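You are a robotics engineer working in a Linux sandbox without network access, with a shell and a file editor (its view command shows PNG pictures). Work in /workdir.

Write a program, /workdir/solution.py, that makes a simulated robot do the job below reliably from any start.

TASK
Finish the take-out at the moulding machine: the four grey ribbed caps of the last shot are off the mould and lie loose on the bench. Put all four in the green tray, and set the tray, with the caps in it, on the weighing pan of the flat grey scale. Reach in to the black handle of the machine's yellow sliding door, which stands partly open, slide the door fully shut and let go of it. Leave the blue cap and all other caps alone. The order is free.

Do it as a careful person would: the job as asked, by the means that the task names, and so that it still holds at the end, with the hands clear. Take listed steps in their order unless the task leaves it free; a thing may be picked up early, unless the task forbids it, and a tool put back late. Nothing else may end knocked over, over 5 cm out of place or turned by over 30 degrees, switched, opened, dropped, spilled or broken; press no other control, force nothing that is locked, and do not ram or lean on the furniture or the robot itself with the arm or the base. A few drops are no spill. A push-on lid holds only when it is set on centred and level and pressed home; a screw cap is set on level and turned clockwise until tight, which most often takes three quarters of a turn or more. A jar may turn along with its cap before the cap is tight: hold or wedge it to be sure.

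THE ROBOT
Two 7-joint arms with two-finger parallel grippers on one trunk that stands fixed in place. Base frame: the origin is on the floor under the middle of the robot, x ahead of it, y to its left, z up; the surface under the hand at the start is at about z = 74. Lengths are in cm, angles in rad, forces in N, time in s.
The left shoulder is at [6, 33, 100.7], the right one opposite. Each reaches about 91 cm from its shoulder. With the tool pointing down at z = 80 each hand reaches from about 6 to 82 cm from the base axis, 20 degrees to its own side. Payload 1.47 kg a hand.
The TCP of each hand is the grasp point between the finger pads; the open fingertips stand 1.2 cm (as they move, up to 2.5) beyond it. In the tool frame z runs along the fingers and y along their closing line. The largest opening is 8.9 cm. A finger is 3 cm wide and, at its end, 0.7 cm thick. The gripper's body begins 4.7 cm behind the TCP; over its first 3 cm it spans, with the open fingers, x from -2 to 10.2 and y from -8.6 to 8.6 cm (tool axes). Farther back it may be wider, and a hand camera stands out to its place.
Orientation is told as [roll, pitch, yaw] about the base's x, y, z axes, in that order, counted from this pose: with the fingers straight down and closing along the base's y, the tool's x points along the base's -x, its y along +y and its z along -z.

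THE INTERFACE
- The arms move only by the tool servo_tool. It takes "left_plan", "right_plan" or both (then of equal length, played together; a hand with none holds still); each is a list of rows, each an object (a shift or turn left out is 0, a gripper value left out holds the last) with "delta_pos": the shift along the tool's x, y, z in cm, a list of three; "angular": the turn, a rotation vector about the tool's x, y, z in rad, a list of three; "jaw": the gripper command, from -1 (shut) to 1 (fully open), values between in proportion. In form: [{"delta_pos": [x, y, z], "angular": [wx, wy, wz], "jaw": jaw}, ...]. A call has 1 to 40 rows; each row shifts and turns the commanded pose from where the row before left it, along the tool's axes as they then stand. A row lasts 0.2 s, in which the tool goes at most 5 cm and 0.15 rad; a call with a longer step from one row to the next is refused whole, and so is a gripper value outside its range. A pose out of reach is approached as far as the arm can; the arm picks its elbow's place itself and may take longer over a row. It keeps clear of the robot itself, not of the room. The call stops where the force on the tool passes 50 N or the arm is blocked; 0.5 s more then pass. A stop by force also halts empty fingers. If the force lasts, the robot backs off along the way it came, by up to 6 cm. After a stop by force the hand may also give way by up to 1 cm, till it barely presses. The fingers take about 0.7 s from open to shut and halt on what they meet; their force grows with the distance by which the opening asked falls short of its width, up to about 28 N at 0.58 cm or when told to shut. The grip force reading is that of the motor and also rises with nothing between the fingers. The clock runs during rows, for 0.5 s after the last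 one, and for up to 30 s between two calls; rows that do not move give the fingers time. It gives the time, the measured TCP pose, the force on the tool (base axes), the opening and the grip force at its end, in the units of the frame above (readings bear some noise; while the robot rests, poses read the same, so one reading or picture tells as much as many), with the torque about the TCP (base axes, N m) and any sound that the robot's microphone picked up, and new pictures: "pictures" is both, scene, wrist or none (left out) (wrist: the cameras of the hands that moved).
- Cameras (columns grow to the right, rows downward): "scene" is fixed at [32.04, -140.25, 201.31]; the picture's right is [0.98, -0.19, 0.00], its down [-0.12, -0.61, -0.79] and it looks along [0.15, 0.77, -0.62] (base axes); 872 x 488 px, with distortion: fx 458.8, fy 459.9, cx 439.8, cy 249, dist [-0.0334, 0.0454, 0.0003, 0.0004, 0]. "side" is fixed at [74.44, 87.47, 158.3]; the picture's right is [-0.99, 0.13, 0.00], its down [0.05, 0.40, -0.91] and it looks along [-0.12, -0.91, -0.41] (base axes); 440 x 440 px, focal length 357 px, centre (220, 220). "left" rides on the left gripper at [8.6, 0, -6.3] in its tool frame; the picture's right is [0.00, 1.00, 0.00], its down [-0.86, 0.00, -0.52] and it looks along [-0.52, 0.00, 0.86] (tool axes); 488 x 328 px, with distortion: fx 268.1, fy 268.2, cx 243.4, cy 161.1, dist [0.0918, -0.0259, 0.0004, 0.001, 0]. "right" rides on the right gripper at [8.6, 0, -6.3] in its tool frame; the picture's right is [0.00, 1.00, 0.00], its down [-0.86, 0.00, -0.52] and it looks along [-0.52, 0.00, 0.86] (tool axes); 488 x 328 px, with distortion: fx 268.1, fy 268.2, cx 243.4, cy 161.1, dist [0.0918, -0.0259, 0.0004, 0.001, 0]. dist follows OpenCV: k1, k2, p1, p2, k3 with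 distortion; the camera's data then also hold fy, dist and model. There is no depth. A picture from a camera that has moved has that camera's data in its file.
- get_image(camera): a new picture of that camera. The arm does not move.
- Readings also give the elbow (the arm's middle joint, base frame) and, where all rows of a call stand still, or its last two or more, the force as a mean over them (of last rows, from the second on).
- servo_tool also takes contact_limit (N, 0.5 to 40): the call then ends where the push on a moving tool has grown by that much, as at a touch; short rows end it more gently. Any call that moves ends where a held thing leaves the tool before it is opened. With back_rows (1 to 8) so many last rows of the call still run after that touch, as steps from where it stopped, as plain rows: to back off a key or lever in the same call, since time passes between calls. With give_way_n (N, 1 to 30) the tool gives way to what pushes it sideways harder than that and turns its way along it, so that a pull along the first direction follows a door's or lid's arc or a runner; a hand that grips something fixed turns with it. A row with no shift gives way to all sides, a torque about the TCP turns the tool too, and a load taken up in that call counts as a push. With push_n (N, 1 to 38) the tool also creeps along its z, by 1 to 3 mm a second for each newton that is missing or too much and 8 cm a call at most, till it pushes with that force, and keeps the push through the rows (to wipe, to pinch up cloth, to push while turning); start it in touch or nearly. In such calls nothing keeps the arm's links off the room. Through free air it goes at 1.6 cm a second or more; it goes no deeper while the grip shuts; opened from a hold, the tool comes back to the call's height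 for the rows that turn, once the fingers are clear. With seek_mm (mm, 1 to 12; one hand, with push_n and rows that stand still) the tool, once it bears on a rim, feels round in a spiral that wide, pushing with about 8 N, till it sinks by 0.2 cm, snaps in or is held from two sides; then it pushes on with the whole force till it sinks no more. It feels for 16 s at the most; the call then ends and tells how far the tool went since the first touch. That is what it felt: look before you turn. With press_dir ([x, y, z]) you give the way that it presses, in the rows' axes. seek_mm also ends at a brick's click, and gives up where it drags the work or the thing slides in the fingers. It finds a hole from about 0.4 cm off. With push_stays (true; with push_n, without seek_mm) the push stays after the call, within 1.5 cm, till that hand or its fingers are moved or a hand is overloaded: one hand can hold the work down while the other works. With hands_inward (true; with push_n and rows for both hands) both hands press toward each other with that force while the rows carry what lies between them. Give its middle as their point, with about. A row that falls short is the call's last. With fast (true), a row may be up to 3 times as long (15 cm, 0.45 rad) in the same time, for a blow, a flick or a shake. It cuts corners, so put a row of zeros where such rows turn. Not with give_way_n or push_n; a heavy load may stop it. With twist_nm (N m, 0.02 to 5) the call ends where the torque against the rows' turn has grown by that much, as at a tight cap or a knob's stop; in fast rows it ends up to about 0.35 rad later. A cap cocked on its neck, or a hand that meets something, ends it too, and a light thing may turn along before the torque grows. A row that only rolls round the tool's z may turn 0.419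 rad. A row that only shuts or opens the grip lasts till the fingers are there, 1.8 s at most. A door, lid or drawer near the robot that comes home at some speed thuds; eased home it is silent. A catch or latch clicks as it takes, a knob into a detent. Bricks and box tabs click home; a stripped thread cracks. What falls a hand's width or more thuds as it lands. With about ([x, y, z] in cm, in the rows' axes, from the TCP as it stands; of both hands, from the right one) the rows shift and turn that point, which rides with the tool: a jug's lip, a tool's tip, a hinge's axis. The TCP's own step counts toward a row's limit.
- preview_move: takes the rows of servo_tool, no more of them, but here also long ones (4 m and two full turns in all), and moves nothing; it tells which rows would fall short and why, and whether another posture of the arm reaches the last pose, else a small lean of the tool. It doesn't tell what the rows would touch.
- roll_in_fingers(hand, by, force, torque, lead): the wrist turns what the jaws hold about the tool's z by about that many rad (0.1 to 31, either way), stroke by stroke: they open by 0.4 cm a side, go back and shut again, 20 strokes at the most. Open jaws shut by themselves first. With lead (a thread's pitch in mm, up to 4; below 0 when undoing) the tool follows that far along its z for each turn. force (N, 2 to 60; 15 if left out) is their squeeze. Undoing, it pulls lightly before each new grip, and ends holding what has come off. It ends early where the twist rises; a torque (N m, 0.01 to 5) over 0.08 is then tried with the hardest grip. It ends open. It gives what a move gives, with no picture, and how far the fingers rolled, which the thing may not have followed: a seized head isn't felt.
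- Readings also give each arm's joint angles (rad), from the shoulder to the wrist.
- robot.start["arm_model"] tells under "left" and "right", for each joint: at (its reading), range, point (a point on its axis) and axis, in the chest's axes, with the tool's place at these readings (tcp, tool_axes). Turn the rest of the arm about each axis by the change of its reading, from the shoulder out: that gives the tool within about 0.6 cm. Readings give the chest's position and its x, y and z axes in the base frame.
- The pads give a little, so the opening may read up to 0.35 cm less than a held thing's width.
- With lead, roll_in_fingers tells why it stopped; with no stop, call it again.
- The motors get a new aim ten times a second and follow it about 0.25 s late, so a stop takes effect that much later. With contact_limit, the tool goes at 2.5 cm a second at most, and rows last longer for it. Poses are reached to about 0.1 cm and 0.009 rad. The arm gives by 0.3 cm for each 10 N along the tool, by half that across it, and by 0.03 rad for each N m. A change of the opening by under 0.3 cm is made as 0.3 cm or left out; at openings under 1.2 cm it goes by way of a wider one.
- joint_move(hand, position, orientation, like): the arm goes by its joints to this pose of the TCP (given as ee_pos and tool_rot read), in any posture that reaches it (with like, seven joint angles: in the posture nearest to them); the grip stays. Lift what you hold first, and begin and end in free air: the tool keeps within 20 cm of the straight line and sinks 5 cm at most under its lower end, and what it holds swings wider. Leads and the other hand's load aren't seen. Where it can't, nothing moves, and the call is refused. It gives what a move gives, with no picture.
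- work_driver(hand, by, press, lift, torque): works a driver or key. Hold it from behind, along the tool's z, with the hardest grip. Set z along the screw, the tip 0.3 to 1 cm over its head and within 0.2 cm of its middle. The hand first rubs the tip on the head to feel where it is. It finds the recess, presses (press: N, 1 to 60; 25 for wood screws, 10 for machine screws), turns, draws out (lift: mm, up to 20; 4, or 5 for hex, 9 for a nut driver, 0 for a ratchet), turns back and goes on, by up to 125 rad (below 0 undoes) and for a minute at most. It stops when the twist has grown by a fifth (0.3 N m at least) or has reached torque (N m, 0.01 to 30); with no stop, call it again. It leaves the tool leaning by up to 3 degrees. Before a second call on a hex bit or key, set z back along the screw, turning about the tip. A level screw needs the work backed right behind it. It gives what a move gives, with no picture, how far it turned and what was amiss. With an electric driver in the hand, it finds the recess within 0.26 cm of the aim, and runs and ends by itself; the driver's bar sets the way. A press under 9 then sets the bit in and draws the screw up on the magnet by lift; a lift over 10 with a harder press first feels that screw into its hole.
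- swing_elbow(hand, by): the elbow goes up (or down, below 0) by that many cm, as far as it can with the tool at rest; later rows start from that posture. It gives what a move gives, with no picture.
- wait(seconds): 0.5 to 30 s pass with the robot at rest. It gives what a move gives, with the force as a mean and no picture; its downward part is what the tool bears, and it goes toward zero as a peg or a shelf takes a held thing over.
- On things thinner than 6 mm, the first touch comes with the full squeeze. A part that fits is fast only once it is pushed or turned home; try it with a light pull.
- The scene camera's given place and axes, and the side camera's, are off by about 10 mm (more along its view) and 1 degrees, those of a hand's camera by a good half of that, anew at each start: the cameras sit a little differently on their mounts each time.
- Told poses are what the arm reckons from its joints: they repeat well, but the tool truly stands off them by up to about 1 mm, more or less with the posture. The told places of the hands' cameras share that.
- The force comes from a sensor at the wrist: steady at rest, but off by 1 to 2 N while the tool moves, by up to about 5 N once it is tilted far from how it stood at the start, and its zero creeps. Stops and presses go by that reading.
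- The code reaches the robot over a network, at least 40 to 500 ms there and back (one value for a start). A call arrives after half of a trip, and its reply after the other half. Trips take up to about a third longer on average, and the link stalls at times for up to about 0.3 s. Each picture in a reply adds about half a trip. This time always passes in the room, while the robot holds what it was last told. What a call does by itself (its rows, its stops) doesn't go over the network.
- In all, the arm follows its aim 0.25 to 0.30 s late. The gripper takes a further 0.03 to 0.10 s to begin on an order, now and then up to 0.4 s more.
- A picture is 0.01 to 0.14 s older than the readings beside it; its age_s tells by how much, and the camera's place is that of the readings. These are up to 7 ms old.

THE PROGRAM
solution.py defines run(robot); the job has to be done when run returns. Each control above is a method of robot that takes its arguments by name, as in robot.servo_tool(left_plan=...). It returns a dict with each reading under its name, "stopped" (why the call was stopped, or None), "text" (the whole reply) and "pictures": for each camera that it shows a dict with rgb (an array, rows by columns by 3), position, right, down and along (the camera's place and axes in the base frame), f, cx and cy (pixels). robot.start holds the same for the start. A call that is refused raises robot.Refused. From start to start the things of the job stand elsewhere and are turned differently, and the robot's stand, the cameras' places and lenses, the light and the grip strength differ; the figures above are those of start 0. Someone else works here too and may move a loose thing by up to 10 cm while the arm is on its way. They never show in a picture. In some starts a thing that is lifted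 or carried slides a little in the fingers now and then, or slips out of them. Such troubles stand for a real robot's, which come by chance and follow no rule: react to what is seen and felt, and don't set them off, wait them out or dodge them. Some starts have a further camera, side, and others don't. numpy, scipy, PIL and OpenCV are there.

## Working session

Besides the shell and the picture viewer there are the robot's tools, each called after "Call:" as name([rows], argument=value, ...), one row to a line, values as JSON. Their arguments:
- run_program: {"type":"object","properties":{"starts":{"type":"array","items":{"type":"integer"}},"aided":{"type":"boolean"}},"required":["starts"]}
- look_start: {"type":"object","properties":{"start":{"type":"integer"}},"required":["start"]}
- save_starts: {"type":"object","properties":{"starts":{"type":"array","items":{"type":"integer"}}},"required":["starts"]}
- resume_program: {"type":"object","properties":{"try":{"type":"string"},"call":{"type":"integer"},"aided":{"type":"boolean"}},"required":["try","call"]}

Start 0 reads:
clock: 0.0
left_ee_pos: [32.69, 32.98, 122.9]
left_tool_rot: [0.001, 0.002, 0.0]
left_ft_force: [0.0, 0.0, 0.0]
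left_moment: [0.0, 0.0, 0.0]
left_gripper_width: 8.88
left_grip_force: 0.1
left_joint angles: [1.124, -0.726, -0.517, 1.728, -0.377, 2.042, -2.597]
left_elbow: [1.42, 48.62, 125.71]
right_ee_pos: [17.82, -26.61, 133.17]
right_tool_rot: [0.0, 0.0, 0.0]
right_ft_force: [0.0, 0.0, 0.0]
right_moment: [0.0, 0.0, 0.0]
right_gripper_width: 8.88
right_grip_force: 0.1
right_joint angles: [0.927, -0.618, -0.117, 1.367, -0.099, 2.388, -2.382]
right_elbow: [-1.19, -43.5, 127.62]
chest position: [-0.01, -0.01, 100.69]
chest axes: [[1.0, 0.0, 0.0], [0.0, 1.0, 0.0], [0.0, 0.0, 1.0]]
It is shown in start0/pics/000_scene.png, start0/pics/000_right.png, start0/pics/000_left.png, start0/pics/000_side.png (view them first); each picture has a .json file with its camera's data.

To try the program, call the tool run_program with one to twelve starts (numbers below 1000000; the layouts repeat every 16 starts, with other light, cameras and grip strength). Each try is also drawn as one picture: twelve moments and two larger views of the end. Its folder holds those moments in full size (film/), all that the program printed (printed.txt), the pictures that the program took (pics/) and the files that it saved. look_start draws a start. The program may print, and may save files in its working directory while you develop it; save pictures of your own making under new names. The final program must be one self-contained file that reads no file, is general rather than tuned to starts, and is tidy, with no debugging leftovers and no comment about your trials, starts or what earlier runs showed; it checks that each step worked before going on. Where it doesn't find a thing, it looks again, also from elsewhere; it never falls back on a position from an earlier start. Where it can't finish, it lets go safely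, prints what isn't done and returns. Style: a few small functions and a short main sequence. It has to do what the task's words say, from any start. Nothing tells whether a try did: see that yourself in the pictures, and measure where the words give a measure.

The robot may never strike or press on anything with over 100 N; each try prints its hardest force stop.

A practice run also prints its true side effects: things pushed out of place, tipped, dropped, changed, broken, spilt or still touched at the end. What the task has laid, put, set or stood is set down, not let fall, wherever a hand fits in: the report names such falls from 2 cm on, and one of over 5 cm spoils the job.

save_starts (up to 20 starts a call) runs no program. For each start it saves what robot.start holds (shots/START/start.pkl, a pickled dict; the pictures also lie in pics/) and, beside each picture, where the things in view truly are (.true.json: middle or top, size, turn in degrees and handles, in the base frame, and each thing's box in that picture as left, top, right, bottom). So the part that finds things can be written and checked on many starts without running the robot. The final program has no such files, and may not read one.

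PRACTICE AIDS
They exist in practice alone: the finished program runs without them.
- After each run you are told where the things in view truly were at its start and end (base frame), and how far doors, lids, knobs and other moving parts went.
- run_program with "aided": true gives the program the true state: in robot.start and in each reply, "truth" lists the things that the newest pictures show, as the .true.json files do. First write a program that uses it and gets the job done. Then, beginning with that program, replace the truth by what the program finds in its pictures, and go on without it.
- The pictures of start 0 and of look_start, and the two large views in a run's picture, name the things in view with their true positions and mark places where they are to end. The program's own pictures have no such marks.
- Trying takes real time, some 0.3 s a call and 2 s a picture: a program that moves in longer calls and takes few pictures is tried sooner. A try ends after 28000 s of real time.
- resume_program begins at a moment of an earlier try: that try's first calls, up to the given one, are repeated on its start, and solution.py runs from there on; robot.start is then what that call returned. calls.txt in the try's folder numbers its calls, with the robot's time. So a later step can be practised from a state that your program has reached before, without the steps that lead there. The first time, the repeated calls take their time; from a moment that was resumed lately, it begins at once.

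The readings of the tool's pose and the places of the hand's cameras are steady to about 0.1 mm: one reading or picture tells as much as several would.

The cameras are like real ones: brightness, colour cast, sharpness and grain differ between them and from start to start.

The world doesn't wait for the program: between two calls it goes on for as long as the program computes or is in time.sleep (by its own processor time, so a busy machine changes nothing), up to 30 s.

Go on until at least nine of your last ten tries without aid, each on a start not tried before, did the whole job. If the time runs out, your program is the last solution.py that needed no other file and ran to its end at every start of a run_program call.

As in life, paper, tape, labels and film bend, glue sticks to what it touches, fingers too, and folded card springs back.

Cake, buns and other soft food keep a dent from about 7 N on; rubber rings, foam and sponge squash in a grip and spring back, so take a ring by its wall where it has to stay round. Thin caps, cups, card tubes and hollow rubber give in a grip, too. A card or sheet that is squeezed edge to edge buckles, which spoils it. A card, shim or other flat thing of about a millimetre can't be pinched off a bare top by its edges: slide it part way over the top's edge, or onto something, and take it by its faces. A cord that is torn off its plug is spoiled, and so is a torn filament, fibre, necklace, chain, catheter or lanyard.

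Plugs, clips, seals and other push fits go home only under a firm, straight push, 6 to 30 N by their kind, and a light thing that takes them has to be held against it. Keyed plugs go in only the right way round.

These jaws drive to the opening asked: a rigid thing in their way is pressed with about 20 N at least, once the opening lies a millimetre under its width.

```bash
cd /workdir; ls -laR . | head -50; cat start0/pics/*.json; nproc; free -g; python3 -V; pip list 2>/dev/null
```

```text
.:
total 16
drwxr-xr-x  4 agent agent 4096 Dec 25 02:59 .
drwxr-xr-x 22 root  root  4096 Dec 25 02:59 ..
drwxr-xr-x  2 agent agent 4096 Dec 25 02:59 pics
drwxr-xr-x  3 agent agent 4096 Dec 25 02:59 start0

./pics:
total 8
drwxr-xr-x 2 agent agent 4096 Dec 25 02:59 .
drwxr-xr-x 4 agent agent 4096 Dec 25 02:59 ..

./start0:
total 12
drwxr-xr-x 3 agent agent 4096 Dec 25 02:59 .
drwxr-xr-x 4 agent agent 4096 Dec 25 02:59 ..
drwxr-xr-x 2 agent agent 4096 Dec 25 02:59 pics

./start0/pics:
total 1420
drwxr-xr-x 2 agent agent   4096 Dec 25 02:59 .
drwxr-xr-x 3 agent agent   4096 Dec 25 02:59 ..
-rw-r--r-- 1 agent agent    269 Jan  1  1970 000_left.json
-rw-r--r-- 1 agent agent 223357 Jan  1  1970 000_left.png
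-rw-r--r-- 1 agent agent    272 Jan  1  1970 000_right.json
-rw-r--r-- 1 agent agent 249778 Jan  1  1970 000_right.png
-rw-r--r-- 1 agent agent    275 Jan  1  1970 000_scene.json
-rw-r--r-- 1 agent agent 658533 Jan  1  1970 000_scene.png
-rw-r--r-- 1 agent agent    194 Jan  1  1970 000_side.json
-rw-r--r-- 1 agent agent 294485 Jan  1  1970 000_side.png
{"position": [24.09, 32.93, 129.24], "right": [0.0006, 1.0, 0.0011], "down": [0.8566, -0.001, 0.5161], "along": [0.5161, 0.0007, -0.8566], "f": 268.1, "cx": 243.4, "cy": 161.1, "fy": 268.2, "dist": [0.0918, -0.0259, 0.0004, 0.001, 0], "model": "radial", "age_s": 0.027}{"position": [9.21, -26.57, 139.48], "right": [0.0016, 1.0, -0.0003], "down": [0.8562, -0.0012, 0.5167], "along": [0.5167, -0.0011, -0.8562], "f": 268.1, "cx": 243.4, "cy": 161.1, "fy": 268.2, "dist": [0.0918, -0.0259, 0.0004, 0.001, 0], "model": "radial", "age_s": 0.046}{"position": [32.04, -140.25, 201.31], "right": [0.9823, -0.1874, 0.0], "down": [-0.1158, -0.607, -0.7863], "along": [0.1473, 0.7723, -0.6179], "f": 458.8, "cx": 439.8, "cy": 249.0, "fy": 459.9, "dist": [-0.0334, 0.0454, 0.0003, 0.0004, 0], "model": "radial", "age_s": 0.042}{"position": [74.44, 87.47, 158.3], "right": [-0.992, 0.1259, 0.0], "down": [0.0511, 0.4029, -0.9138], "along": [-0.1151, -0.9066, -0.4061], "f": 356.9, "cx": 220.0, "cy": 220.0, "age_s": 0.044}2
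               total        used        free      shared  buff/cache   available
Mem:               3           0           3           0           0           3
Swap:              0           0           0
Python 3.13.15
```

View /workdir/start0/pics/000_scene.png

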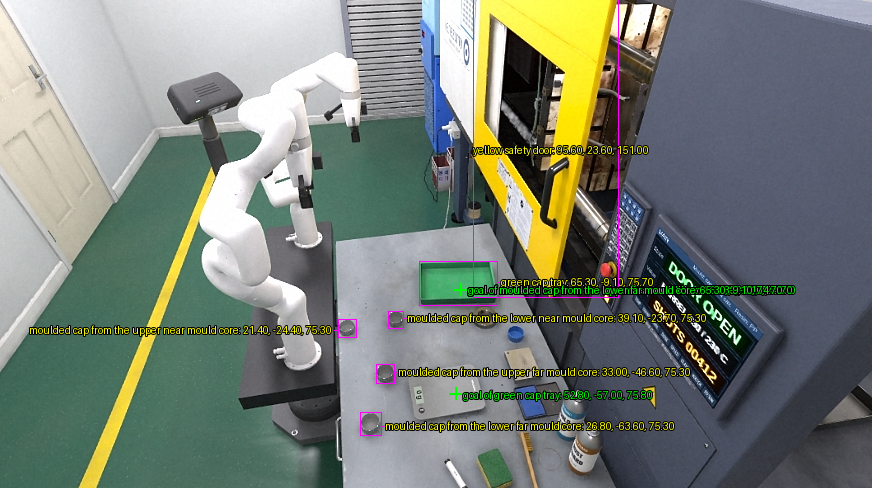

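View /workdir/start0/pics/000_right.png

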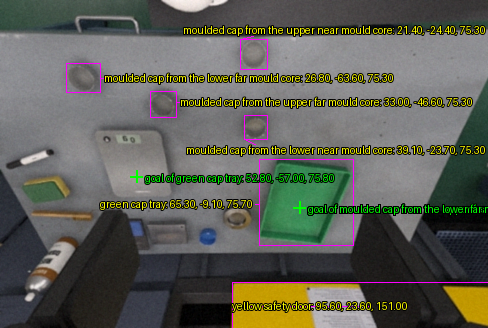

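View /workdir/start0/pics/000_left.png

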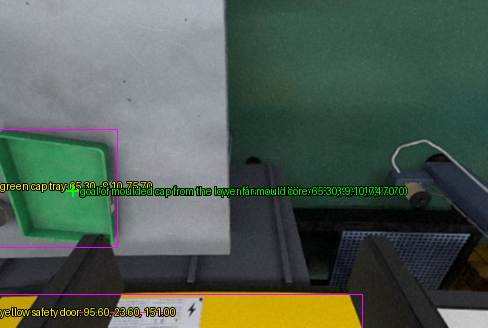

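View /workdir/start0/pics/000_side.png

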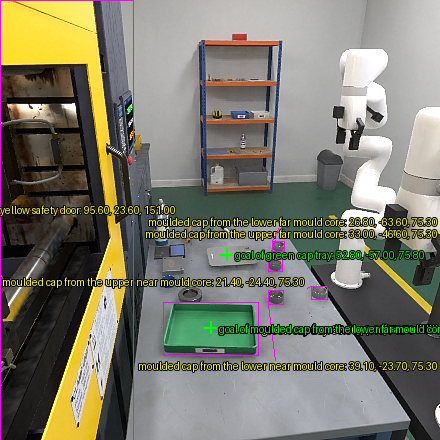

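Call:
save_starts(starts=[0,1,2,3,4,5,6,7,8,9,10,11,12,13,14,15])

```text
shots/0: start.pkl, pics/000_scene.true.json, pics/000_right.true.json, pics/000_left.true.json, pics/000_side.true.json
shots/1: start.pkl, pics/000_scene.true.json, pics/000_right.true.json, pics/000_left.true.json, pics/000_side.true.json
shots/2: start.pkl, pics/000_scene.true.json, pics/000_right.true.json, pics/000_left.true.json, pics/000_side.true.json
shots/3: start.pkl, pics/000_scene.true.json, pics/000_right.true.json, pics/000_left.true.json, pics/000_side.true.json
shots/4: start.pkl, pics/000_scene.true.json, pics/000_right.true.json, pics/000_left.true.json, pics/000_side.true.json
shots/5: start.pkl, pics/000_scene.true.json, pics/000_right.true.json, pics/000_left.true.json, pics/000_side.true.json
shots/6: start.pkl, pics/000_scene.true.json, pics/000_right.true.json, pics/000_left.true.json, pics/000_side.true.json
shots/7: start.pkl, pics/000_scene.true.json, pics/000_right.true.json, pics/000_left.true.json, pics/000_side.true.json
shots/8: start.pkl, pics/000_scene.true.json, pics/000_right.true.json, pics/000_left.true.json, pics/000_side.true.json
shots/9: start.pkl, pics/000_scene.true.json, pics/000_right.true.json, pics/000_left.true.json, pics/000_side.true.json
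shots/10: start.pkl, pics/000_scene.true.json, pics/000_right.true.json, pics/000_left.true.json, pics/000_side.true.json
shots/11: start.pkl, pics/000_scene.true.json, pics/000_right.true.json, pics/000_left.true.json, pics/000_side.true.json
shots/12: start.pkl, pics/000_scene.true.json, pics/000_right.true.json, pics/000_left.true.json, pics/000_side.true.json
shots/13: start.pkl, pics/000_scene.true.json, pics/000_right.true.json, pics/000_left.true.json, pics/000_side.true.json
shots/14: start.pkl, pics/000_scene.true.json, pics/000_right.true.json, pics/000_left.true.json, pics/000_side.true.json
shots/15: start.pkl, pics/000_scene.true.json, pics/000_right.true.json, pics/000_left.true.json, pics/000_side.true.json
```

```bash
cd /workdir; ls -R shots/0 shots/1; cat shots/0/pics/*scene.true.json; echo; python3 -c "
import pickle,numpy as np
s=pickle.load(open('shots/0/start.pkl','rb'))
for k,v in s.items():
    if k=='pictures':
        for c,p in v.items(): print(c,{a:(b if a!='rgb' else b.shape) for a,b in p.items()})
    else: print(k,v)
"; python3 -c "import cv2,scipy,numpy;print(cv2.__version__,scipy.__version__,numpy.__version__)"; python3 -c "import matplotlib"; python3 -c "import torch"; python3 -c "import sklearn"; which gcc
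```

```text
shots/0:
pics
start.pkl

shots/0/pics:
000_left.json
000_left.png
000_left.true.json
000_right.json
000_right.png
000_right.true.json
000_scene.json
000_scene.png
000_scene.true.json
000_side.json
000_side.png
000_side.true.json

shots/1:
pics
start.pkl

shots/1/pics:
000_left.json
000_left.png
000_left.true.json
000_right.json
000_right.png
000_right.true.json
000_scene.json
000_scene.png
000_scene.true.json
000_side.json
000_side.png
000_side.true.json
{"time_s": 0.0, "things": [{"name": "moulded cap from the upper near mould core", "centre": [21.4, -24.4, 75.3], "size": [5.8, 5.8, 2.6], "yaw": -103.0, "tilt": 0, "foot_top_z": [74.0, 76.6], "box": [338, 319, 356, 337]}, {"name": "green cap tray", "centre": [65.3, -9.1, 75.7], "size": [29.0, 21.0, 3.5], "yaw": 171.0, "tilt": 0, "foot_top_z": [74.0, 77.5], "box": [419, 261, 497, 305]}, {"name": "moulded cap from the upper far mould core", "centre": [33.0, -46.6, 75.3], "size": [5.8, 5.8, 2.6], "yaw": -151.0, "tilt": 0, "foot_top_z": [74.0, 76.6], "box": [376, 364, 394, 383]}, {"name": "moulded cap from the lower near mould core", "centre": [39.1, -23.7, 75.3], "size": [5.8, 5.8, 2.6], "yaw": 122.0, "tilt": 0, "foot_top_z": [74.0, 76.6], "box": [388, 311, 403, 328]}, {"name": "moulded cap from the lower far mould core", "centre": [26.8, -63.6, 75.3], "size": [5.8, 5.8, 2.6], "yaw": -29.0, "tilt": 0, "foot_top_z": [74.0, 76.6], "box": [360, 412, 381, 435]}, {"name": "bench scale pan", "top": [52.8, -57.0, 75.8], "size": [14.6, 14.0], "yaw": -90.0}, {"name": "yellow safety door", "centre": [95.6, 23.6, 151.0], "handles": [[90.3, -24.1, 122.2]], "moves": "slides", "axis": [0.0, 1.0, 0.0], "now": 20.0, "shut_open": [0.0, 82.0], "box": [473, -1, 618, 297]}]}
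stopped None
text clock: 0.0
left_ee_pos: [32.69, 32.98, 122.9]
left_tool_rot: [0.001, 0.002, 0.0]
left_ft_force: [0.0, 0.0, 0.0]
left_moment: [0.0, 0.0, 0.0]
left_gripper_width: 8.88
left_grip_force: 0.1
left_joint angles: [1.124, -0.726, -0.517, 1.728, -0.377, 2.042, -2.597]
left_elbow: [1.42, 48.62, 125.71]
right_ee_pos: [17.82, -26.61, 133.17]
right_tool_rot: [0.0, 0.0, 0.0]
right_ft_force: [0.0, 0.0, 0.0]
right_moment: [0.0, 0.0, 0.0]
right_gripper_width: 8.88
right_grip_force: 0.1
right_joint angles: [0.927, -0.618, -0.117, 1.367, -0.099, 2.388, -2.382]
right_elbow: [-1.19, -43.5, 127.62]
chest position: [-0.01, -0.01, 100.69]
chest axes: [[1.0, 0.0, 0.0], [0.0, 1.0, 0.0], [0.0, 0.0, 1.0]]
clock 0.0
left_ee_pos [32.69, 32.98, 122.9]
left_tool_rot [0.001, 0.002, 0.0]
left_ft_force [0.0, 0.0, 0.0]
left_moment [0.0, 0.0, 0.0]
left_gripper_width 8.88
left_grip_force 0.1
left_joint angles [1.124, -0.726, -0.517, 1.728, -0.377, 2.042, -2.597]
left_elbow [1.42, 48.62, 125.71]
right_ee_pos [17.82, -26.61, 133.17]
right_tool_rot [0.0, 0.0, 0.0]
right_ft_force [0.0, 0.0, 0.0]
right_moment [0.0, 0.0, 0.0]
right_gripper_width 8.88
right_grip_force 0.1
right_joint angles [0.927, -0.618, -0.117, 1.367, -0.099, 2.388, -2.382]
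right_elbow [-1.19, -43.5, 127.62]
chest position [-0.01, -0.01, 100.69]
chest axes [[1.0, 0.0, 0.0], [0.0, 1.0, 0.0], [0.0, 0.0, 1.0]]
scene {'position': array([  32.04, -140.25,  201.31]), 'right': array([ 0.9823, -0.1874,  0.    ]), 'down': array([-0.1158, -0.607 , -0.7863]), 'along': array([ 0.1473,  0.7723, -0.6179]), 'f': 458.8, 'cx': 439.8, 'cy': 249.0, 'fy': 459.9, 'dist': array([-0.0334,  0.0454,  0.0003,  0.0004,  0.    ]), 'model': 'radial', 'age_s': 0.042, 'rgb': (488, 872, 3)}
right {'position': array([  9.21, -26.57, 139.48]), 'right': array([ 1.6e-03,  1.0e+00, -3.0e-04]), 'down': array([ 0.8562, -0.0012,  0.5167]), 'along': array([ 0.5167, -0.0011, -0.8562]), 'f': 268.1, 'cx': 243.4, 'cy': 161.1, 'fy': 268.2, 'dist': array([ 0.0918, -0.0259,  0.0004,  0.001 ,  0.    ]), 'model': 'radial', 'age_s': 0.046, 'rgb': (328, 488, 3)}
left {'position': array([ 24.09,  32.93, 129.24]), 'right': array([6.0e-04, 1.0e+00, 1.1e-03]), 'down': array([ 0.8566, -0.001 ,  0.5161]), 'along': array([ 5.161e-01,  7.000e-04, -8.566e-01]), 'f': 268.1, 'cx': 243.4, 'cy': 161.1, 'fy': 268.2, 'dist': array([ 0.0918, -0.0259,  0.0004,  0.001 ,  0.    ]), 'model': 'radial', 'age_s': 0.027, 'rgb': (328, 488, 3)}
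side {'position': array([ 74.44,  87.47, 158.3 ]), 'right': array([-0.992 ,  0.1259,  0.    ]), 'down': array([ 0.0511,  0.4029, -0.9138]), 'along': array([-0.1151, -0.9066, -0.4061]), 'f': 356.9, 'cx': 220.0, 'cy': 220.0, 'age_s': 0.044, 'rgb': (440, 440, 3)}
arm_model {'left': {'at': [1.12347, -0.72518, -0.51679, 1.72718, -0.37699, 2.04273, -2.59792], 'range': [[-3.05433, 3.05433], [-2.02458, 2.05949], [-3.05433, 3.05433], [-0.05236, 3.15905], [-3.05433, 3.05433], [-1.65806, 3.10669], [-3.05433, 3.05433]], 'point': [[6.0, 33.0, 0.0], [6.0, 33.0, 0.0], [-2.41, 50.52, 21.93], [1.41, 48.56, 24.95], [26.21, 36.89, 46.9], [26.21, 36.89, 46.9], [32.71, 32.97, 37.18]], 'axis': [[0.0, 0.0, -1.0], [0.9016, 0.4326, 0.0], [0.2869, -0.598, -0.7484], [0.6239, 0.7095, -0.3277], [-0.7628, 0.4614, -0.4531], [0.5174, 0.8557, 0.0005], [0.0013, -0.0013, 1.0]], 'slides': [False, False, False, False, False, False, False], 'tcp': [32.69, 32.99, 22.2], 'tool_axes': [[-1.0, 0.0001, 0.0013], [0.0001, 1.0, 0.0013], [-0.0013, 0.0013, -1.0]]}, 'right': {'at': [0.92625, -0.6182, -0.11711, 1.36677, -0.09931, 2.38778, -2.3829], 'range': [[-3.05433, 3.05433], [-2.02458, 2.05949], [-3.05433, 3.05433], [-0.05236, 3.15905], [-3.05433, 3.05433], [-1.65806, 3.10669], [-3.05433, 3.05433]], 'point': [[6.0, -33.0, 0.0], [6.0, -33.0, 0.0], [-4.2, -46.57, 23.88], [-1.16, -43.54, 26.9], [12.31, -31.84, 57.14], [12.31, -31.84, 57.14], [17.83, -26.62, 47.44]], 'axis': [[0.0, 0.0, 1.0], [-0.7993, 0.6009, 0.0], [-0.3482, -0.4632, 0.815], [-0.7367, 0.6729, 0.0677], [0.4971, 0.4709, 0.7288], [-0.6875, 0.7262, -0.0002], [-0.0001, -0.0004, -1.0]], 'slides': [False, False, False, False, False, False, False], 'tcp': [17.83, -26.62, 32.46], 'tool_axes': [[-1.0, 0.0007, 0.0001], [0.0007, 1.0, -0.0004], [-0.0001, -0.0004, -1.0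]]}}
4.12.0 1.16.1 2.3.5Traceback (most recent call last):
  File "<string>", line 1, in <module>
    import matplotlib
ModuleNotFoundError: No module named 'matplotlib'
Traceback (most recent call last):
  File "<string>", line 1, in <module>
    import torch
ModuleNotFoundError: No module named 'torch'
Traceback (most recent call last):
  File "<string>", line 1, in <module>
    import sklearn
ModuleNotFoundError: No module named 'sklearn'
which: no gcc in (/usr/local/sbin:/usr/local/bin:/usr/sbin:/usr/bin:/sbin:/bin)
```

```bash
cd /workdir; mkdir -p dev; cat > dev/summ.py <<'E'
import pickle,json,glob,numpy as np,cv2,sys,os
ids=sorted(int(os.path.basename(d)) for d in glob.glob('shots/*'))
for i in ids:
    s=pickle.load(open(f'shots/{i}/start.pkl','rb'))
    th={}
    for f in glob.glob(f'shots/{i}/pics/*.true.json'):
        for t in json.load(open(f))['things']: th[t['name']]=t
    print('---',i,list(s['pictures']),'L',s['left_ee_pos'],s['left_tool_rot'],'R',s['right_ee_pos'],s['right_tool_rot'],'chest',s['chest position'], 'scene',s['pictures']['scene']['position'])
    for n,t in sorted(th.items()):
        print('   ',n[:45].ljust(45),{k:v for k,v in t.items() if k not in('name','box','moves','tilt')})
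E
python3 dev/summ.py
python3 - <<'E'
import cv2,numpy as np
for k in range(2):
    ims=[cv2.imread(f'/workdir/shots/{i}/pics/000_scene.png') for i in range(k*8,k*8+8)]
    cv2.imwrite(f'/workdir/dev/m_scene{k}.png',np.vstack([np.hstack(ims[j:j+2]) for j in range(0,8,2)]))
ims=[cv2.imread(f'/workdir/shots/{i}/pics/000_right.png') for i in range(16)]
cv2.imwrite(f'/workdir/dev/m_right.png',np.vstack([np.hstack(ims[j:j+4]) for j in range(0,16,4)]))
E
```

```text
--- 0 ['scene', 'right', 'left', 'side'] L [32.69, 32.98, 122.9] [0.001, 0.002, 0.0] R [17.82, -26.61, 133.17] [0.0, 0.0, 0.0] chest [-0.01, -0.01, 100.69] scene [  32.04 -140.25  201.31]
    bench scale pan                               {'top': [52.8, -57.0, 75.8], 'size': [14.6, 14.0], 'yaw': -90.0}
    green cap tray                                {'centre': [65.3, -9.1, 75.7], 'size': [29.0, 21.0, 3.5], 'yaw': 171.0, 'foot_top_z': [74.0, 77.5]}
    moulded cap from the lower far mould core     {'centre': [26.8, -63.6, 75.3], 'size': [5.8, 5.8, 2.6], 'yaw': -29.0, 'foot_top_z': [74.0, 76.6]}
    moulded cap from the lower near mould core    {'centre': [39.1, -23.7, 75.3], 'size': [5.8, 5.8, 2.6], 'yaw': 122.0, 'foot_top_z': [74.0, 76.6]}
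    moulded cap from the upper far mould core     {'centre': [33.0, -46.6, 75.3], 'size': [5.8, 5.8, 2.6], 'yaw': -151.0, 'foot_top_z': [74.0, 76.6]}
    moulded cap from the upper near mould core    {'centre': [21.4, -24.4, 75.3], 'size': [5.8, 5.8, 2.6], 'yaw': -103.0, 'foot_top_z': [74.0, 76.6]}
    yellow safety door                            {'centre': [95.6, 23.6, 151.0], 'handles': [[90.3, -24.1, 122.2]], 'axis': [0.0, 1.0, 0.0], 'now': 20.0, 'shut_open': [0.0, 82.0]}
--- 1 ['scene', 'right', 'left', 'side'] L [19.13, 25.67, 135.28] [0.0, 0.0, 0.0] R [32.71, -33.0, 122.92] [0.0, 0.0, 0.0] chest [0.01, 0.0, 100.7] scene [ 51.28 137.71 174.33]
    bench scale pan                               {'top': [52.8, 3.0, 75.8], 'size': [14.6, 14.0], 'yaw': -90.0}
    green cap tray                                {'centre': [50.7, 42.2, 75.7], 'size': [29.0, 21.0, 3.5], 'yaw': 71.0, 'foot_top_z': [74.0, 77.5]}
    moulded cap from the lower far mould core     {'centre': [39.4, -18.4, 75.3], 'size': [5.8, 5.8, 2.6], 'yaw': -142.0, 'foot_top_z': [74.0, 76.6]}
    moulded cap from the lower near mould core    {'centre': [51.0, 18.9, 75.3], 'size': [5.8, 5.8, 2.6], 'yaw': -7.0, 'foot_top_z': [74.0, 76.6]}
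    moulded cap from the upper far mould core     {'centre': [22.4, 29.4, 75.3], 'size': [5.8, 5.8, 2.6], 'yaw': -68.0, 'foot_top_z': [74.0, 76.6]}
    moulded cap from the upper near mould core    {'centre': [22.5, 50.4, 75.3], 'size': [5.8, 5.8, 2.6], 'yaw': 144.0, 'foot_top_z': [74.0, 76.6]}
    yellow safety door                            {'centre': [95.6, 83.6, 151.0], 'handles': [[90.3, 35.9, 122.2]], 'axis': [0.0, 1.0, 0.0], 'now': 20.0, 'shut_open': [0.0, 82.0]}
--- 2 ['scene', 'right', 'left', 'side'] L [43.37, 33.02, 122.95] [-0.002, 0.0, 0.0] R [17.53, -26.69, 133.19] [0.0, 0.002, 0.004] chest [-0.01, -0.01, 100.7] scene [ 67.35 -94.53 195.09]
    bench scale pan                               {'top': [52.8, -47.0, 75.8], 'size': [14.6, 14.0], 'yaw': -90.0}
    green cap tray                                {'centre': [49.0, -15.0, 75.7], 'size': [29.0, 21.0, 3.5], 'yaw': -90.0, 'foot_top_z': [74.0, 77.5]}
    moulded cap from the lower far mould core     {'centre': [21.1, -43.9, 75.3], 'size': [5.8, 5.8, 2.6], 'yaw': 121.0, 'foot_top_z': [74.0, 76.6]}
    moulded cap from the lower near mould core    {'centre': [33.9, -36.8, 75.3], 'size': [5.8, 5.8, 2.6], 'yaw': -90.0, 'foot_top_z': [74.0, 76.6]}
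    moulded cap from the upper far mould core     {'centre': [21.0, -21.1, 75.3], 'size': [5.8, 5.8, 2.6], 'yaw': -145.0, 'foot_top_z': [74.0, 76.6]}
    moulded cap from the upper near mould core    {'centre': [33.2, -16.1, 75.3], 'size': [5.8, 5.8, 2.6], 'yaw': 78.0, 'foot_top_z': [74.0, 76.6]}
    yellow safety door                            {'centre': [95.6, 33.6, 151.0], 'handles': [[90.3, -14.1, 122.2]], 'axis': [0.0, 1.0, 0.0], 'now': 20.0, 'shut_open': [0.0, 82.0]}
--- 3 ['scene', 'right', 'left', 'side'] L [32.72, 33.08, 122.94] [0.002, -0.002, 0.0] R [22.46, -22.86, 133.19] [0.0, 0.0, 0.0] chest [-0.01, 0.0, 100.7] scene [ 26.22 -95.41 194.34]
    bench scale pan                               {'top': [52.8, -52.0, 75.8], 'size': [14.6, 14.0], 'yaw': -90.0}
    green cap tray                                {'centre': [45.1, -14.4, 75.7], 'size': [29.0, 21.0, 3.5], 'yaw': 178.0, 'foot_top_z': [74.0, 77.5]}
    moulded cap from the lower far mould core     {'centre': [27.5, -47.7, 75.3], 'size': [5.8, 5.8, 2.6], 'yaw': -171.0, 'foot_top_z': [74.0, 76.6]}
    moulded cap from the lower near mould core    {'centre': [47.3, -38.3, 75.3], 'size': [5.8, 5.8, 2.6], 'yaw': -54.0, 'foot_top_z': [74.0, 76.6]}
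    moulded cap from the upper far mould core     {'centre': [23.0, -15.3, 75.3], 'size': [5.8, 5.8, 2.6], 'yaw': -94.0, 'foot_top_z': [74.0, 76.6]}
    moulded cap from the upper near mould core    {'centre': [35.0, 7.5, 75.3], 'size': [5.8, 5.8, 2.6], 'yaw': -142.0, 'foot_top_z': [74.0, 76.6]}
    yellow safety door                            {'centre': [95.6, 28.6, 151.0], 'handles': [[90.3, -19.2, 122.2]], 'axis': [0.0, 1.0, 0.0], 'now': 20.0, 'shut_open': [0.0, 82.0]}
--- 4 ['scene', 'right', 'left', 'side'] L [32.7, 33.02, 122.95] [0.002, -0.002, 0.0] R [18.46, -26.16, 133.19] [0.0, 0.0, 0.0] chest [-0.01, 0.01, 100.7] scene [ 60.87 -84.67 205.98]
    bench scale pan                               {'top': [52.8, -52.0, 75.8], 'size': [14.6, 14.0], 'yaw': -90.0}
    green cap tray                                {'centre': [49.0, -20.0, 75.7], 'size': [29.0, 21.0, 3.5], 'yaw': -90.0, 'foot_top_z': [74.0, 77.5]}
    moulded cap from the lower far mould core     {'centre': [25.7, -50.9, 75.3], 'size': [5.8, 5.8, 2.6], 'yaw': -52.0, 'foot_top_z': [74.0, 76.6]}
    moulded cap from the lower near mould core    {'centre': [29.4, -18.6, 75.3], 'size': [5.8, 5.8, 2.6], 'yaw': 172.0, 'foot_top_z': [74.0, 76.6]}
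    moulded cap from the upper far mould core     {'centre': [31.0, -29.9, 75.3], 'size': [5.8, 5.8, 2.6], 'yaw': -116.0, 'foot_top_z': [74.0, 76.6]}
    moulded cap from the upper near mould core    {'centre': [21.0, -17.7, 75.3], 'size': [5.8, 5.8, 2.6], 'yaw': 162.0, 'foot_top_z': [74.0, 76.6]}
    yellow safety door                            {'centre': [95.6, 28.6, 151.0], 'handles': [[90.3, -19.2, 122.2]], 'axis': [0.0, 1.0, 0.0], 'now': 20.0, 'shut_open': [0.0, 82.0]}
--- 5 ['scene', 'right', 'left', 'side'] L [19.39, 25.5, 133.19] [0.0, 0.0, 0.0] R [32.69, -32.98, 122.94] [0.0, 0.0, 0.0] chest [-0.01, 0.0, 100.7] scene [ 54.98 -83.8  176.53]
    bench scale pan                               {'top': [52.8, 3.0, 75.8], 'size': [14.6, 14.0], 'yaw': -90.0}
    green cap tray                                {'centre': [50.8, 28.3, 75.7], 'size': [29.0, 21.0, 3.5], 'yaw': 84.0, 'foot_top_z': [74.0, 77.5]}
    moulded cap from the lower far mould core     {'centre': [35.0, -1.2, 75.3], 'size': [5.8, 5.8, 2.6], 'yaw': 81.0, 'foot_top_z': [74.0, 76.6]}
    moulded cap from the lower near mould core    {'centre': [26.7, 28.9, 75.3], 'size': [5.8, 5.8, 2.6], 'yaw': -126.0, 'foot_top_z': [74.0, 76.6]}
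    moulded cap from the upper far mould core     {'centre': [28.1, 38.8, 75.3], 'size': [5.8, 5.8, 2.6], 'yaw': 46.0, 'foot_top_z': [74.0, 76.6]}
    moulded cap from the upper near mould core    {'centre': [30.7, 55.0, 75.3], 'size': [5.8, 5.8, 2.6], 'yaw': -48.0, 'foot_top_z': [74.0, 76.6]}
    yellow safety door                            {'centre': [95.6, 83.6, 151.0], 'handles': [[90.3, 35.9, 122.2]], 'axis': [0.0, 1.0, 0.0], 'now': 20.0, 'shut_open': [0.0, 82.0]}
--- 6 ['scene', 'right', 'left', 'side'] L [20.79, 24.34, 133.22] [-0.002, 0.0, -0.002] R [32.66, -33.0, 122.94] [0.0, 0.002, 0.002] chest [0.0, 0.01, 100.7] scene [ 80.9  100.18 211.99]
    bench scale pan                               {'top': [52.8, 3.0, 75.8], 'size': [14.6, 14.0], 'yaw': -90.0}
    green cap tray                                {'centre': [49.0, 35.0, 75.7], 'size': [29.0, 21.0, 3.5], 'yaw': -90.0, 'foot_top_z': [74.0, 77.5]}
    moulded cap from the lower far mould core     {'centre': [21.4, 3.8, 75.3], 'size': [5.8, 5.8, 2.6], 'yaw': 55.0, 'foot_top_z': [74.0, 76.6]}
    moulded cap from the lower near mould core    {'centre': [34.5, -3.7, 75.3], 'size': [5.8, 5.8, 2.6], 'yaw': 64.0, 'foot_top_z': [74.0, 76.6]}
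    moulded cap from the upper far mould core     {'centre': [28.6, 13.9, 75.3], 'size': [5.8, 5.8, 2.6], 'yaw': -111.0, 'foot_top_z': [74.0, 76.6]}
    moulded cap from the upper near mould core    {'centre': [27.7, 49.7, 75.3], 'size': [5.8, 5.8, 2.6], 'yaw': -15.0, 'foot_top_z': [74.0, 76.6]}
    yellow safety door                            {'centre': [95.6, 83.6, 151.0], 'handles': [[90.3, 35.9, 122.2]], 'axis': [0.0, 1.0, 0.0], 'now': 20.0, 'shut_open': [0.0, 82.0]}
--- 7 ['scene', 'right', 'left', 'side'] L [32.7, 33.01, 122.95] [0.0, 0.0, 0.0] R [19.84, -25.15, 133.18] [0.0, -0.001, 0.0] chest [0.02, -0.0, 100.69] scene [ 52.89 -83.72 205.9 ]
    bench scale pan                               {'top': [52.8, -52.0, 75.8], 'size': [14.6, 14.0], 'yaw': -90.0}
    green cap tray                                {'centre': [63.8, -0.3, 75.7], 'size': [29.0, 21.0, 3.5], 'yaw': -53.0, 'foot_top_z': [74.0, 77.5]}
    moulded cap from the lower far mould core     {'centre': [41.2, -35.5, 75.3], 'size': [5.8, 5.8, 2.6], 'yaw': -35.0, 'foot_top_z': [74.0, 76.6]}
    moulded cap from the lower near mould core    {'centre': [23.2, -45.8, 75.3], 'size': [5.8, 5.8, 2.6], 'yaw': -164.0, 'foot_top_z': [74.0, 76.6]}
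    moulded cap from the upper far mould core     {'centre': [26.3, -28.5, 75.3], 'size': [5.8, 5.8, 2.6], 'yaw': 145.0, 'foot_top_z': [74.0, 76.6]}
    moulded cap from the upper near mould core    {'centre': [32.7, -10.9, 75.3], 'size': [5.8, 5.8, 2.6], 'yaw': 7.0, 'foot_top_z': [74.0, 76.6]}
    yellow safety door                            {'centre': [95.6, 28.6, 151.0], 'handles': [[90.3, -19.1, 122.2]], 'axis': [0.0, 1.0, 0.0], 'now': 20.0, 'shut_open': [0.0, 82.0]}
--- 8 ['scene', 'right', 'left', 'side'] L [18.85, 25.92, 133.2] [0.0, 0.0, 0.0] R [32.71, -33.0, 122.92] [-0.002, 0.0, 0.002] chest [0.0, -0.0, 100.71] scene [ 56.89 -82.82 181.35]
    bench scale pan                               {'top': [52.8, 3.0, 75.8], 'size': [14.6, 14.0], 'yaw': -90.0}
    green cap tray                                {'centre': [51.4, 40.2, 75.7], 'size': [29.0, 21.0, 3.5], 'yaw': -105.0, 'foot_top_z': [74.0, 77.5]}
    moulded cap from the lower far mould core     {'centre': [21.4, -11.6, 75.3], 'size': [5.8, 5.8, 2.6], 'yaw': -102.0, 'foot_top_z': [74.0, 76.6]}
    moulded cap from the lower near mould core    {'centre': [26.4, 17.1, 75.3], 'size': [5.8, 5.8, 2.6], 'yaw': -49.0, 'foot_top_z': [74.0, 76.6]}
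    moulded cap from the upper far mould core     {'centre': [23.0, 26.8, 75.3], 'size': [5.8, 5.8, 2.6], 'yaw': 168.0, 'foot_top_z': [74.0, 76.6]}
    moulded cap from the upper near mould core    {'centre': [26.6, 48.8, 75.3], 'size': [5.8, 5.8, 2.6], 'yaw': 161.0, 'foot_top_z': [74.0, 76.6]}
    yellow safety door                            {'centre': [95.6, 83.6, 151.0], 'handles': [[90.3, 35.9, 122.2]], 'axis': [0.0, 1.0, 0.0], 'now': 20.0, 'shut_open': [0.0, 82.0]}
--- 9 ['scene', 'right', 'left', 'side'] L [21.12, 24.06, 133.2] [0.0, 0.0, 0.0] R [32.69, -32.99, 122.95] [0.0, 0.0, 0.002] chest [-0.02, 0.0, 100.69] scene [ 32.83 104.05 212.1 ]
    bench scale pan                               {'top': [52.8, 3.0, 75.8], 'size': [14.6, 14.0], 'yaw': -90.0}
    green cap tray                                {'centre': [51.2, 32.8, 75.7], 'size': [29.0, 21.0, 3.5], 'yaw': -97.0, 'foot_top_z': [74.0, 77.5]}
    moulded cap from the lower far mould core     {'centre': [29.3, 19.2, 75.3], 'size': [5.8, 5.8, 2.6], 'yaw': -14.0, 'foot_top_z': [74.0, 76.6]}
    moulded cap from the lower near mould core    {'centre': [22.2, 0.1, 75.3], 'size': [5.8, 5.8, 2.6], 'yaw': -111.0, 'foot_top_z': [74.0, 76.6]}
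    moulded cap from the upper far mould core     {'centre': [23.5, 47.1, 75.3], 'size': [5.8, 5.8, 2.6], 'yaw': -12.0, 'foot_top_z': [74.0, 76.6]}
    moulded cap from the upper near mould core    {'centre': [36.4, 58.4, 75.3], 'size': [5.8, 5.8, 2.6], 'yaw': -147.0, 'foot_top_z': [74.0, 76.6]}
    yellow safety door                            {'centre': [95.6, 83.6, 151.0], 'handles': [[90.3, 35.9, 122.2]], 'axis': [0.0, 1.0, 0.0], 'now': 20.0, 'shut_open': [0.0, 82.0]}
--- 10 ['scene', 'right', 'left', 'side'] L [32.67, 33.06, 122.99] [0.002, 0.0, 0.003] R [22.96, -22.32, 133.21] [0.0, -0.002, 0.0] chest [-0.0, 0.01, 100.69] scene [ 81.62  75.75 188.12]
    bench scale pan                               {'top': [52.8, -47.0, 75.8], 'size': [14.6, 14.0], 'yaw': -90.0}
    green cap tray                                {'centre': [47.9, -5.6, 75.7], 'size': [29.0, 21.0, 3.5], 'yaw': 93.0, 'foot_top_z': [74.0, 77.5]}
    moulded cap from the lower far mould core     {'centre': [25.7, -48.6, 75.3], 'size': [5.8, 5.8, 2.6], 'yaw': -146.0, 'foot_top_z': [74.0, 76.6]}
    moulded cap from the lower near mould core    {'centre': [47.1, -33.1, 75.3], 'size': [5.8, 5.8, 2.6], 'yaw': 168.0, 'foot_top_z': [74.0, 76.6]}
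    moulded cap from the upper far mould core     {'centre': [26.2, -18.9, 75.3], 'size': [5.8, 5.8, 2.6], 'yaw': 0.0, 'foot_top_z': [74.0, 76.6]}
    moulded cap from the upper near mould core    {'centre': [22.3, -6.5, 75.3], 'size': [5.8, 5.8, 2.6], 'yaw': -33.0, 'foot_top_z': [74.0, 76.6]}
    yellow safety door                            {'centre': [95.6, 33.6, 151.0], 'handles': [[90.3, -14.2, 122.2]], 'axis': [0.0, 1.0, 0.0], 'now': 20.0, 'shut_open': [0.0, 82.0]}
--- 11 ['scene', 'right', 'left', 'side'] L [22.54, 22.68, 133.23] [0.0, 0.0, -0.002] R [32.72, -33.02, 122.92] [0.0, 0.0, -0.002] chest [-0.01, 0.02, 100.7] scene [ 39.94 135.81 174.49]
    bench scale pan                               {'top': [52.8, 3.0, 75.8], 'size': [14.6, 14.0], 'yaw': -90.0}
    green cap tray                                {'centre': [52.8, 45.1, 75.7], 'size': [29.0, 21.0, 3.5], 'yaw': -88.0, 'foot_top_z': [74.0, 77.5]}
    moulded cap from the lower far mould core     {'centre': [47.6, -11.0, 75.3], 'size': [5.8, 5.8, 2.6], 'yaw': 26.0, 'foot_top_z': [74.0, 76.6]}
    moulded cap from the lower near mould core    {'centre': [29.4, -6.3, 75.3], 'size': [5.8, 5.8, 2.6], 'yaw': 85.0, 'foot_top_z': [74.0, 76.6]}
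    moulded cap from the upper far mould core     {'centre': [26.9, 29.6, 75.3], 'size': [5.8, 5.8, 2.6], 'yaw': -50.0, 'foot_top_z': [74.0, 76.6]}
    moulded cap from the upper near mould core    {'centre': [31.1, 61.6, 75.3], 'size': [5.8, 5.8, 2.6], 'yaw': 54.0, 'foot_top_z': [74.0, 76.6]}
    yellow safety door                            {'centre': [95.6, 83.6, 151.0], 'handles': [[90.3, 35.9, 122.2]], 'axis': [0.0, 1.0, 0.0], 'now': 20.0, 'shut_open': [0.0, 82.0]}
--- 12 ['scene', 'right', 'left', 'side'] L [32.75, 32.96, 122.97] [0.0, 0.0, -0.001] R [21.77, -23.5, 133.24] [0.002, -0.002, 0.0] chest [-0.01, -0.0, 100.69] scene [  40.1  -119.47  175.42]
    bench scale pan                               {'top': [52.8, -57.0, 75.8], 'size': [14.6, 14.0], 'yaw': -90.0}
    green cap tray                                {'centre': [54.8, -2.2, 75.7], 'size': [29.0, 21.0, 3.5], 'yaw': -52.0, 'foot_top_z': [74.0, 77.5]}
    moulded cap from the lower far mould core     {'centre': [39.5, -70.8, 75.3], 'size': [5.8, 5.8, 2.6], 'yaw': -104.0, 'foot_top_z': [74.0, 76.6]}
    moulded cap from the lower near mould core    {'centre': [28.1, -41.6, 75.3], 'size': [5.8, 5.8, 2.6], 'yaw': 98.0, 'foot_top_z': [74.0, 76.6]}
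    moulded cap from the upper far mould core     {'centre': [43.5, -25.6, 75.3], 'size': [5.8, 5.8, 2.6], 'yaw': -97.0, 'foot_top_z': [74.0, 76.6]}
    moulded cap from the upper near mould core    {'centre': [27.8, -5.2, 75.3], 'size': [5.8, 5.8, 2.6], 'yaw': -80.0, 'foot_top_z': [74.0, 76.6]}
    yellow safety door                            {'centre': [95.6, 23.6, 151.0], 'handles': [[90.3, -24.2, 122.2]], 'axis': [0.0, 1.0, 0.0], 'now': 20.0, 'shut_open': [0.0, 82.0]}
--- 13 ['scene', 'right', 'left', 'side'] L [32.7, 33.03, 122.98] [0.0, 0.0, 0.0] R [22.94, -22.38, 133.21] [0.0, 0.0, 0.0] chest [-0.01, 0.02, 100.7] scene [ 64.11 -86.91 202.87]
    bench scale pan                               {'top': [52.8, -47.0, 75.8], 'size': [14.6, 14.0], 'yaw': -90.0}
    green cap tray                                {'centre': [49.0, -15.0, 75.7], 'size': [29.0, 21.0, 3.5], 'yaw': -90.0, 'foot_top_z': [74.0, 77.5]}
    moulded cap from the lower far mould core     {'centre': [29.5, -53.9, 75.3], 'size': [5.8, 5.8, 2.6], 'yaw': 172.0, 'foot_top_z': [74.0, 76.6]}
    moulded cap from the lower near mould core    {'centre': [21.6, -28.2, 75.3], 'size': [5.8, 5.8, 2.6], 'yaw': -87.0, 'foot_top_z': [74.0, 76.6]}
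    moulded cap from the upper far mould core     {'centre': [29.3, -15.7, 75.3], 'size': [5.8, 5.8, 2.6], 'yaw': 29.0, 'foot_top_z': [74.0, 76.6]}
    moulded cap from the upper near mould core    {'centre': [37.6, 13.2, 75.3], 'size': [5.8, 5.8, 2.6], 'yaw': 35.0, 'foot_top_z': [74.0, 76.6]}
    yellow safety door                            {'centre': [95.6, 33.6, 151.0], 'handles': [[90.3, -14.2, 122.2]], 'axis': [0.0, 1.0, 0.0], 'now': 20.0, 'shut_open': [0.0, 82.0]}
--- 14 ['scene', 'right', 'left', 'side'] L [32.7, 33.0, 122.96] [0.0, 0.0, 0.0] R [19.84, -25.14, 133.2] [-0.002, 0.0, 0.0] chest [0.01, -0.0, 100.7] scene [ 74.03 -76.38 208.34]
    bench scale pan                               {'top': [52.8, -52.0, 75.8], 'size': [14.6, 14.0], 'yaw': -90.0}
    green cap tray                                {'centre': [49.4, -15.3, 75.7], 'size': [29.0, 21.0, 3.5], 'yaw': 75.0, 'foot_top_z': [74.0, 77.5]}
    moulded cap from the lower far mould core     {'centre': [25.1, -51.9, 75.3], 'size': [5.8, 5.8, 2.6], 'yaw': -71.0, 'foot_top_z': [74.0, 76.6]}
    moulded cap from the lower near mould core    {'centre': [41.7, -38.4, 75.3], 'size': [5.8, 5.8, 2.6], 'yaw': 102.0, 'foot_top_z': [74.0, 76.6]}
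    moulded cap from the upper far mould core     {'centre': [25.0, -5.6, 75.3], 'size': [5.8, 5.8, 2.6], 'yaw': -83.0, 'foot_top_z': [74.0, 76.6]}
    moulded cap from the upper near mould core    {'centre': [29.7, 5.6, 75.3], 'size': [5.8, 5.8, 2.6], 'yaw': -139.0, 'foot_top_z': [74.0, 76.6]}
    yellow safety door                            {'centre': [95.6, 28.6, 151.0], 'handles': [[90.3, -19.2, 122.2]], 'axis': [0.0, 1.0, 0.0], 'now': 20.0, 'shut_open': [0.0, 82.0]}
--- 15 ['scene', 'right', 'left', 'side'] L [20.07, 25.02, 133.25] [-0.002, -0.002, 0.0] R [32.72, -32.97, 122.95] [0.0, -0.002, 0.0] chest [0.0, -0.01, 100.69] scene [ 34.43 122.62 195.06]
    bench scale pan                               {'top': [52.8, 3.0, 75.8], 'size': [14.6, 14.0], 'yaw': -90.0}
    green cap tray                                {'centre': [44.2, 34.5, 75.7], 'size': [29.0, 21.0, 3.5], 'yaw': -75.0, 'foot_top_z': [74.0, 77.5]}
    moulded cap from the lower far mould core     {'centre': [25.1, -12.6, 75.3], 'size': [5.8, 5.8, 2.6], 'yaw': 103.0, 'foot_top_z': [74.0, 76.6]}
    moulded cap from the lower near mould core    {'centre': [20.6, 16.5, 75.3], 'size': [5.8, 5.8, 2.6], 'yaw': -81.0, 'foot_top_z': [74.0, 76.6]}
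    moulded cap from the upper far mould core     {'centre': [24.5, 29.8, 75.3], 'size': [5.8, 5.8, 2.6], 'yaw': 120.0, 'foot_top_z': [74.0, 76.6]}
    moulded cap from the upper near mould core    {'centre': [22.5, 43.5, 75.3], 'size': [5.8, 5.8, 2.6], 'yaw': -6.0, 'foot_top_z': [74.0, 76.6]}
    yellow safety door                            {'centre': [95.6, 83.6, 151.0], 'handles': [[90.3, 35.9, 122.2]], 'axis': [0.0, 1.0, 0.0], 'now': 20.0, 'shut_open': [0.0, 82.0]}
```

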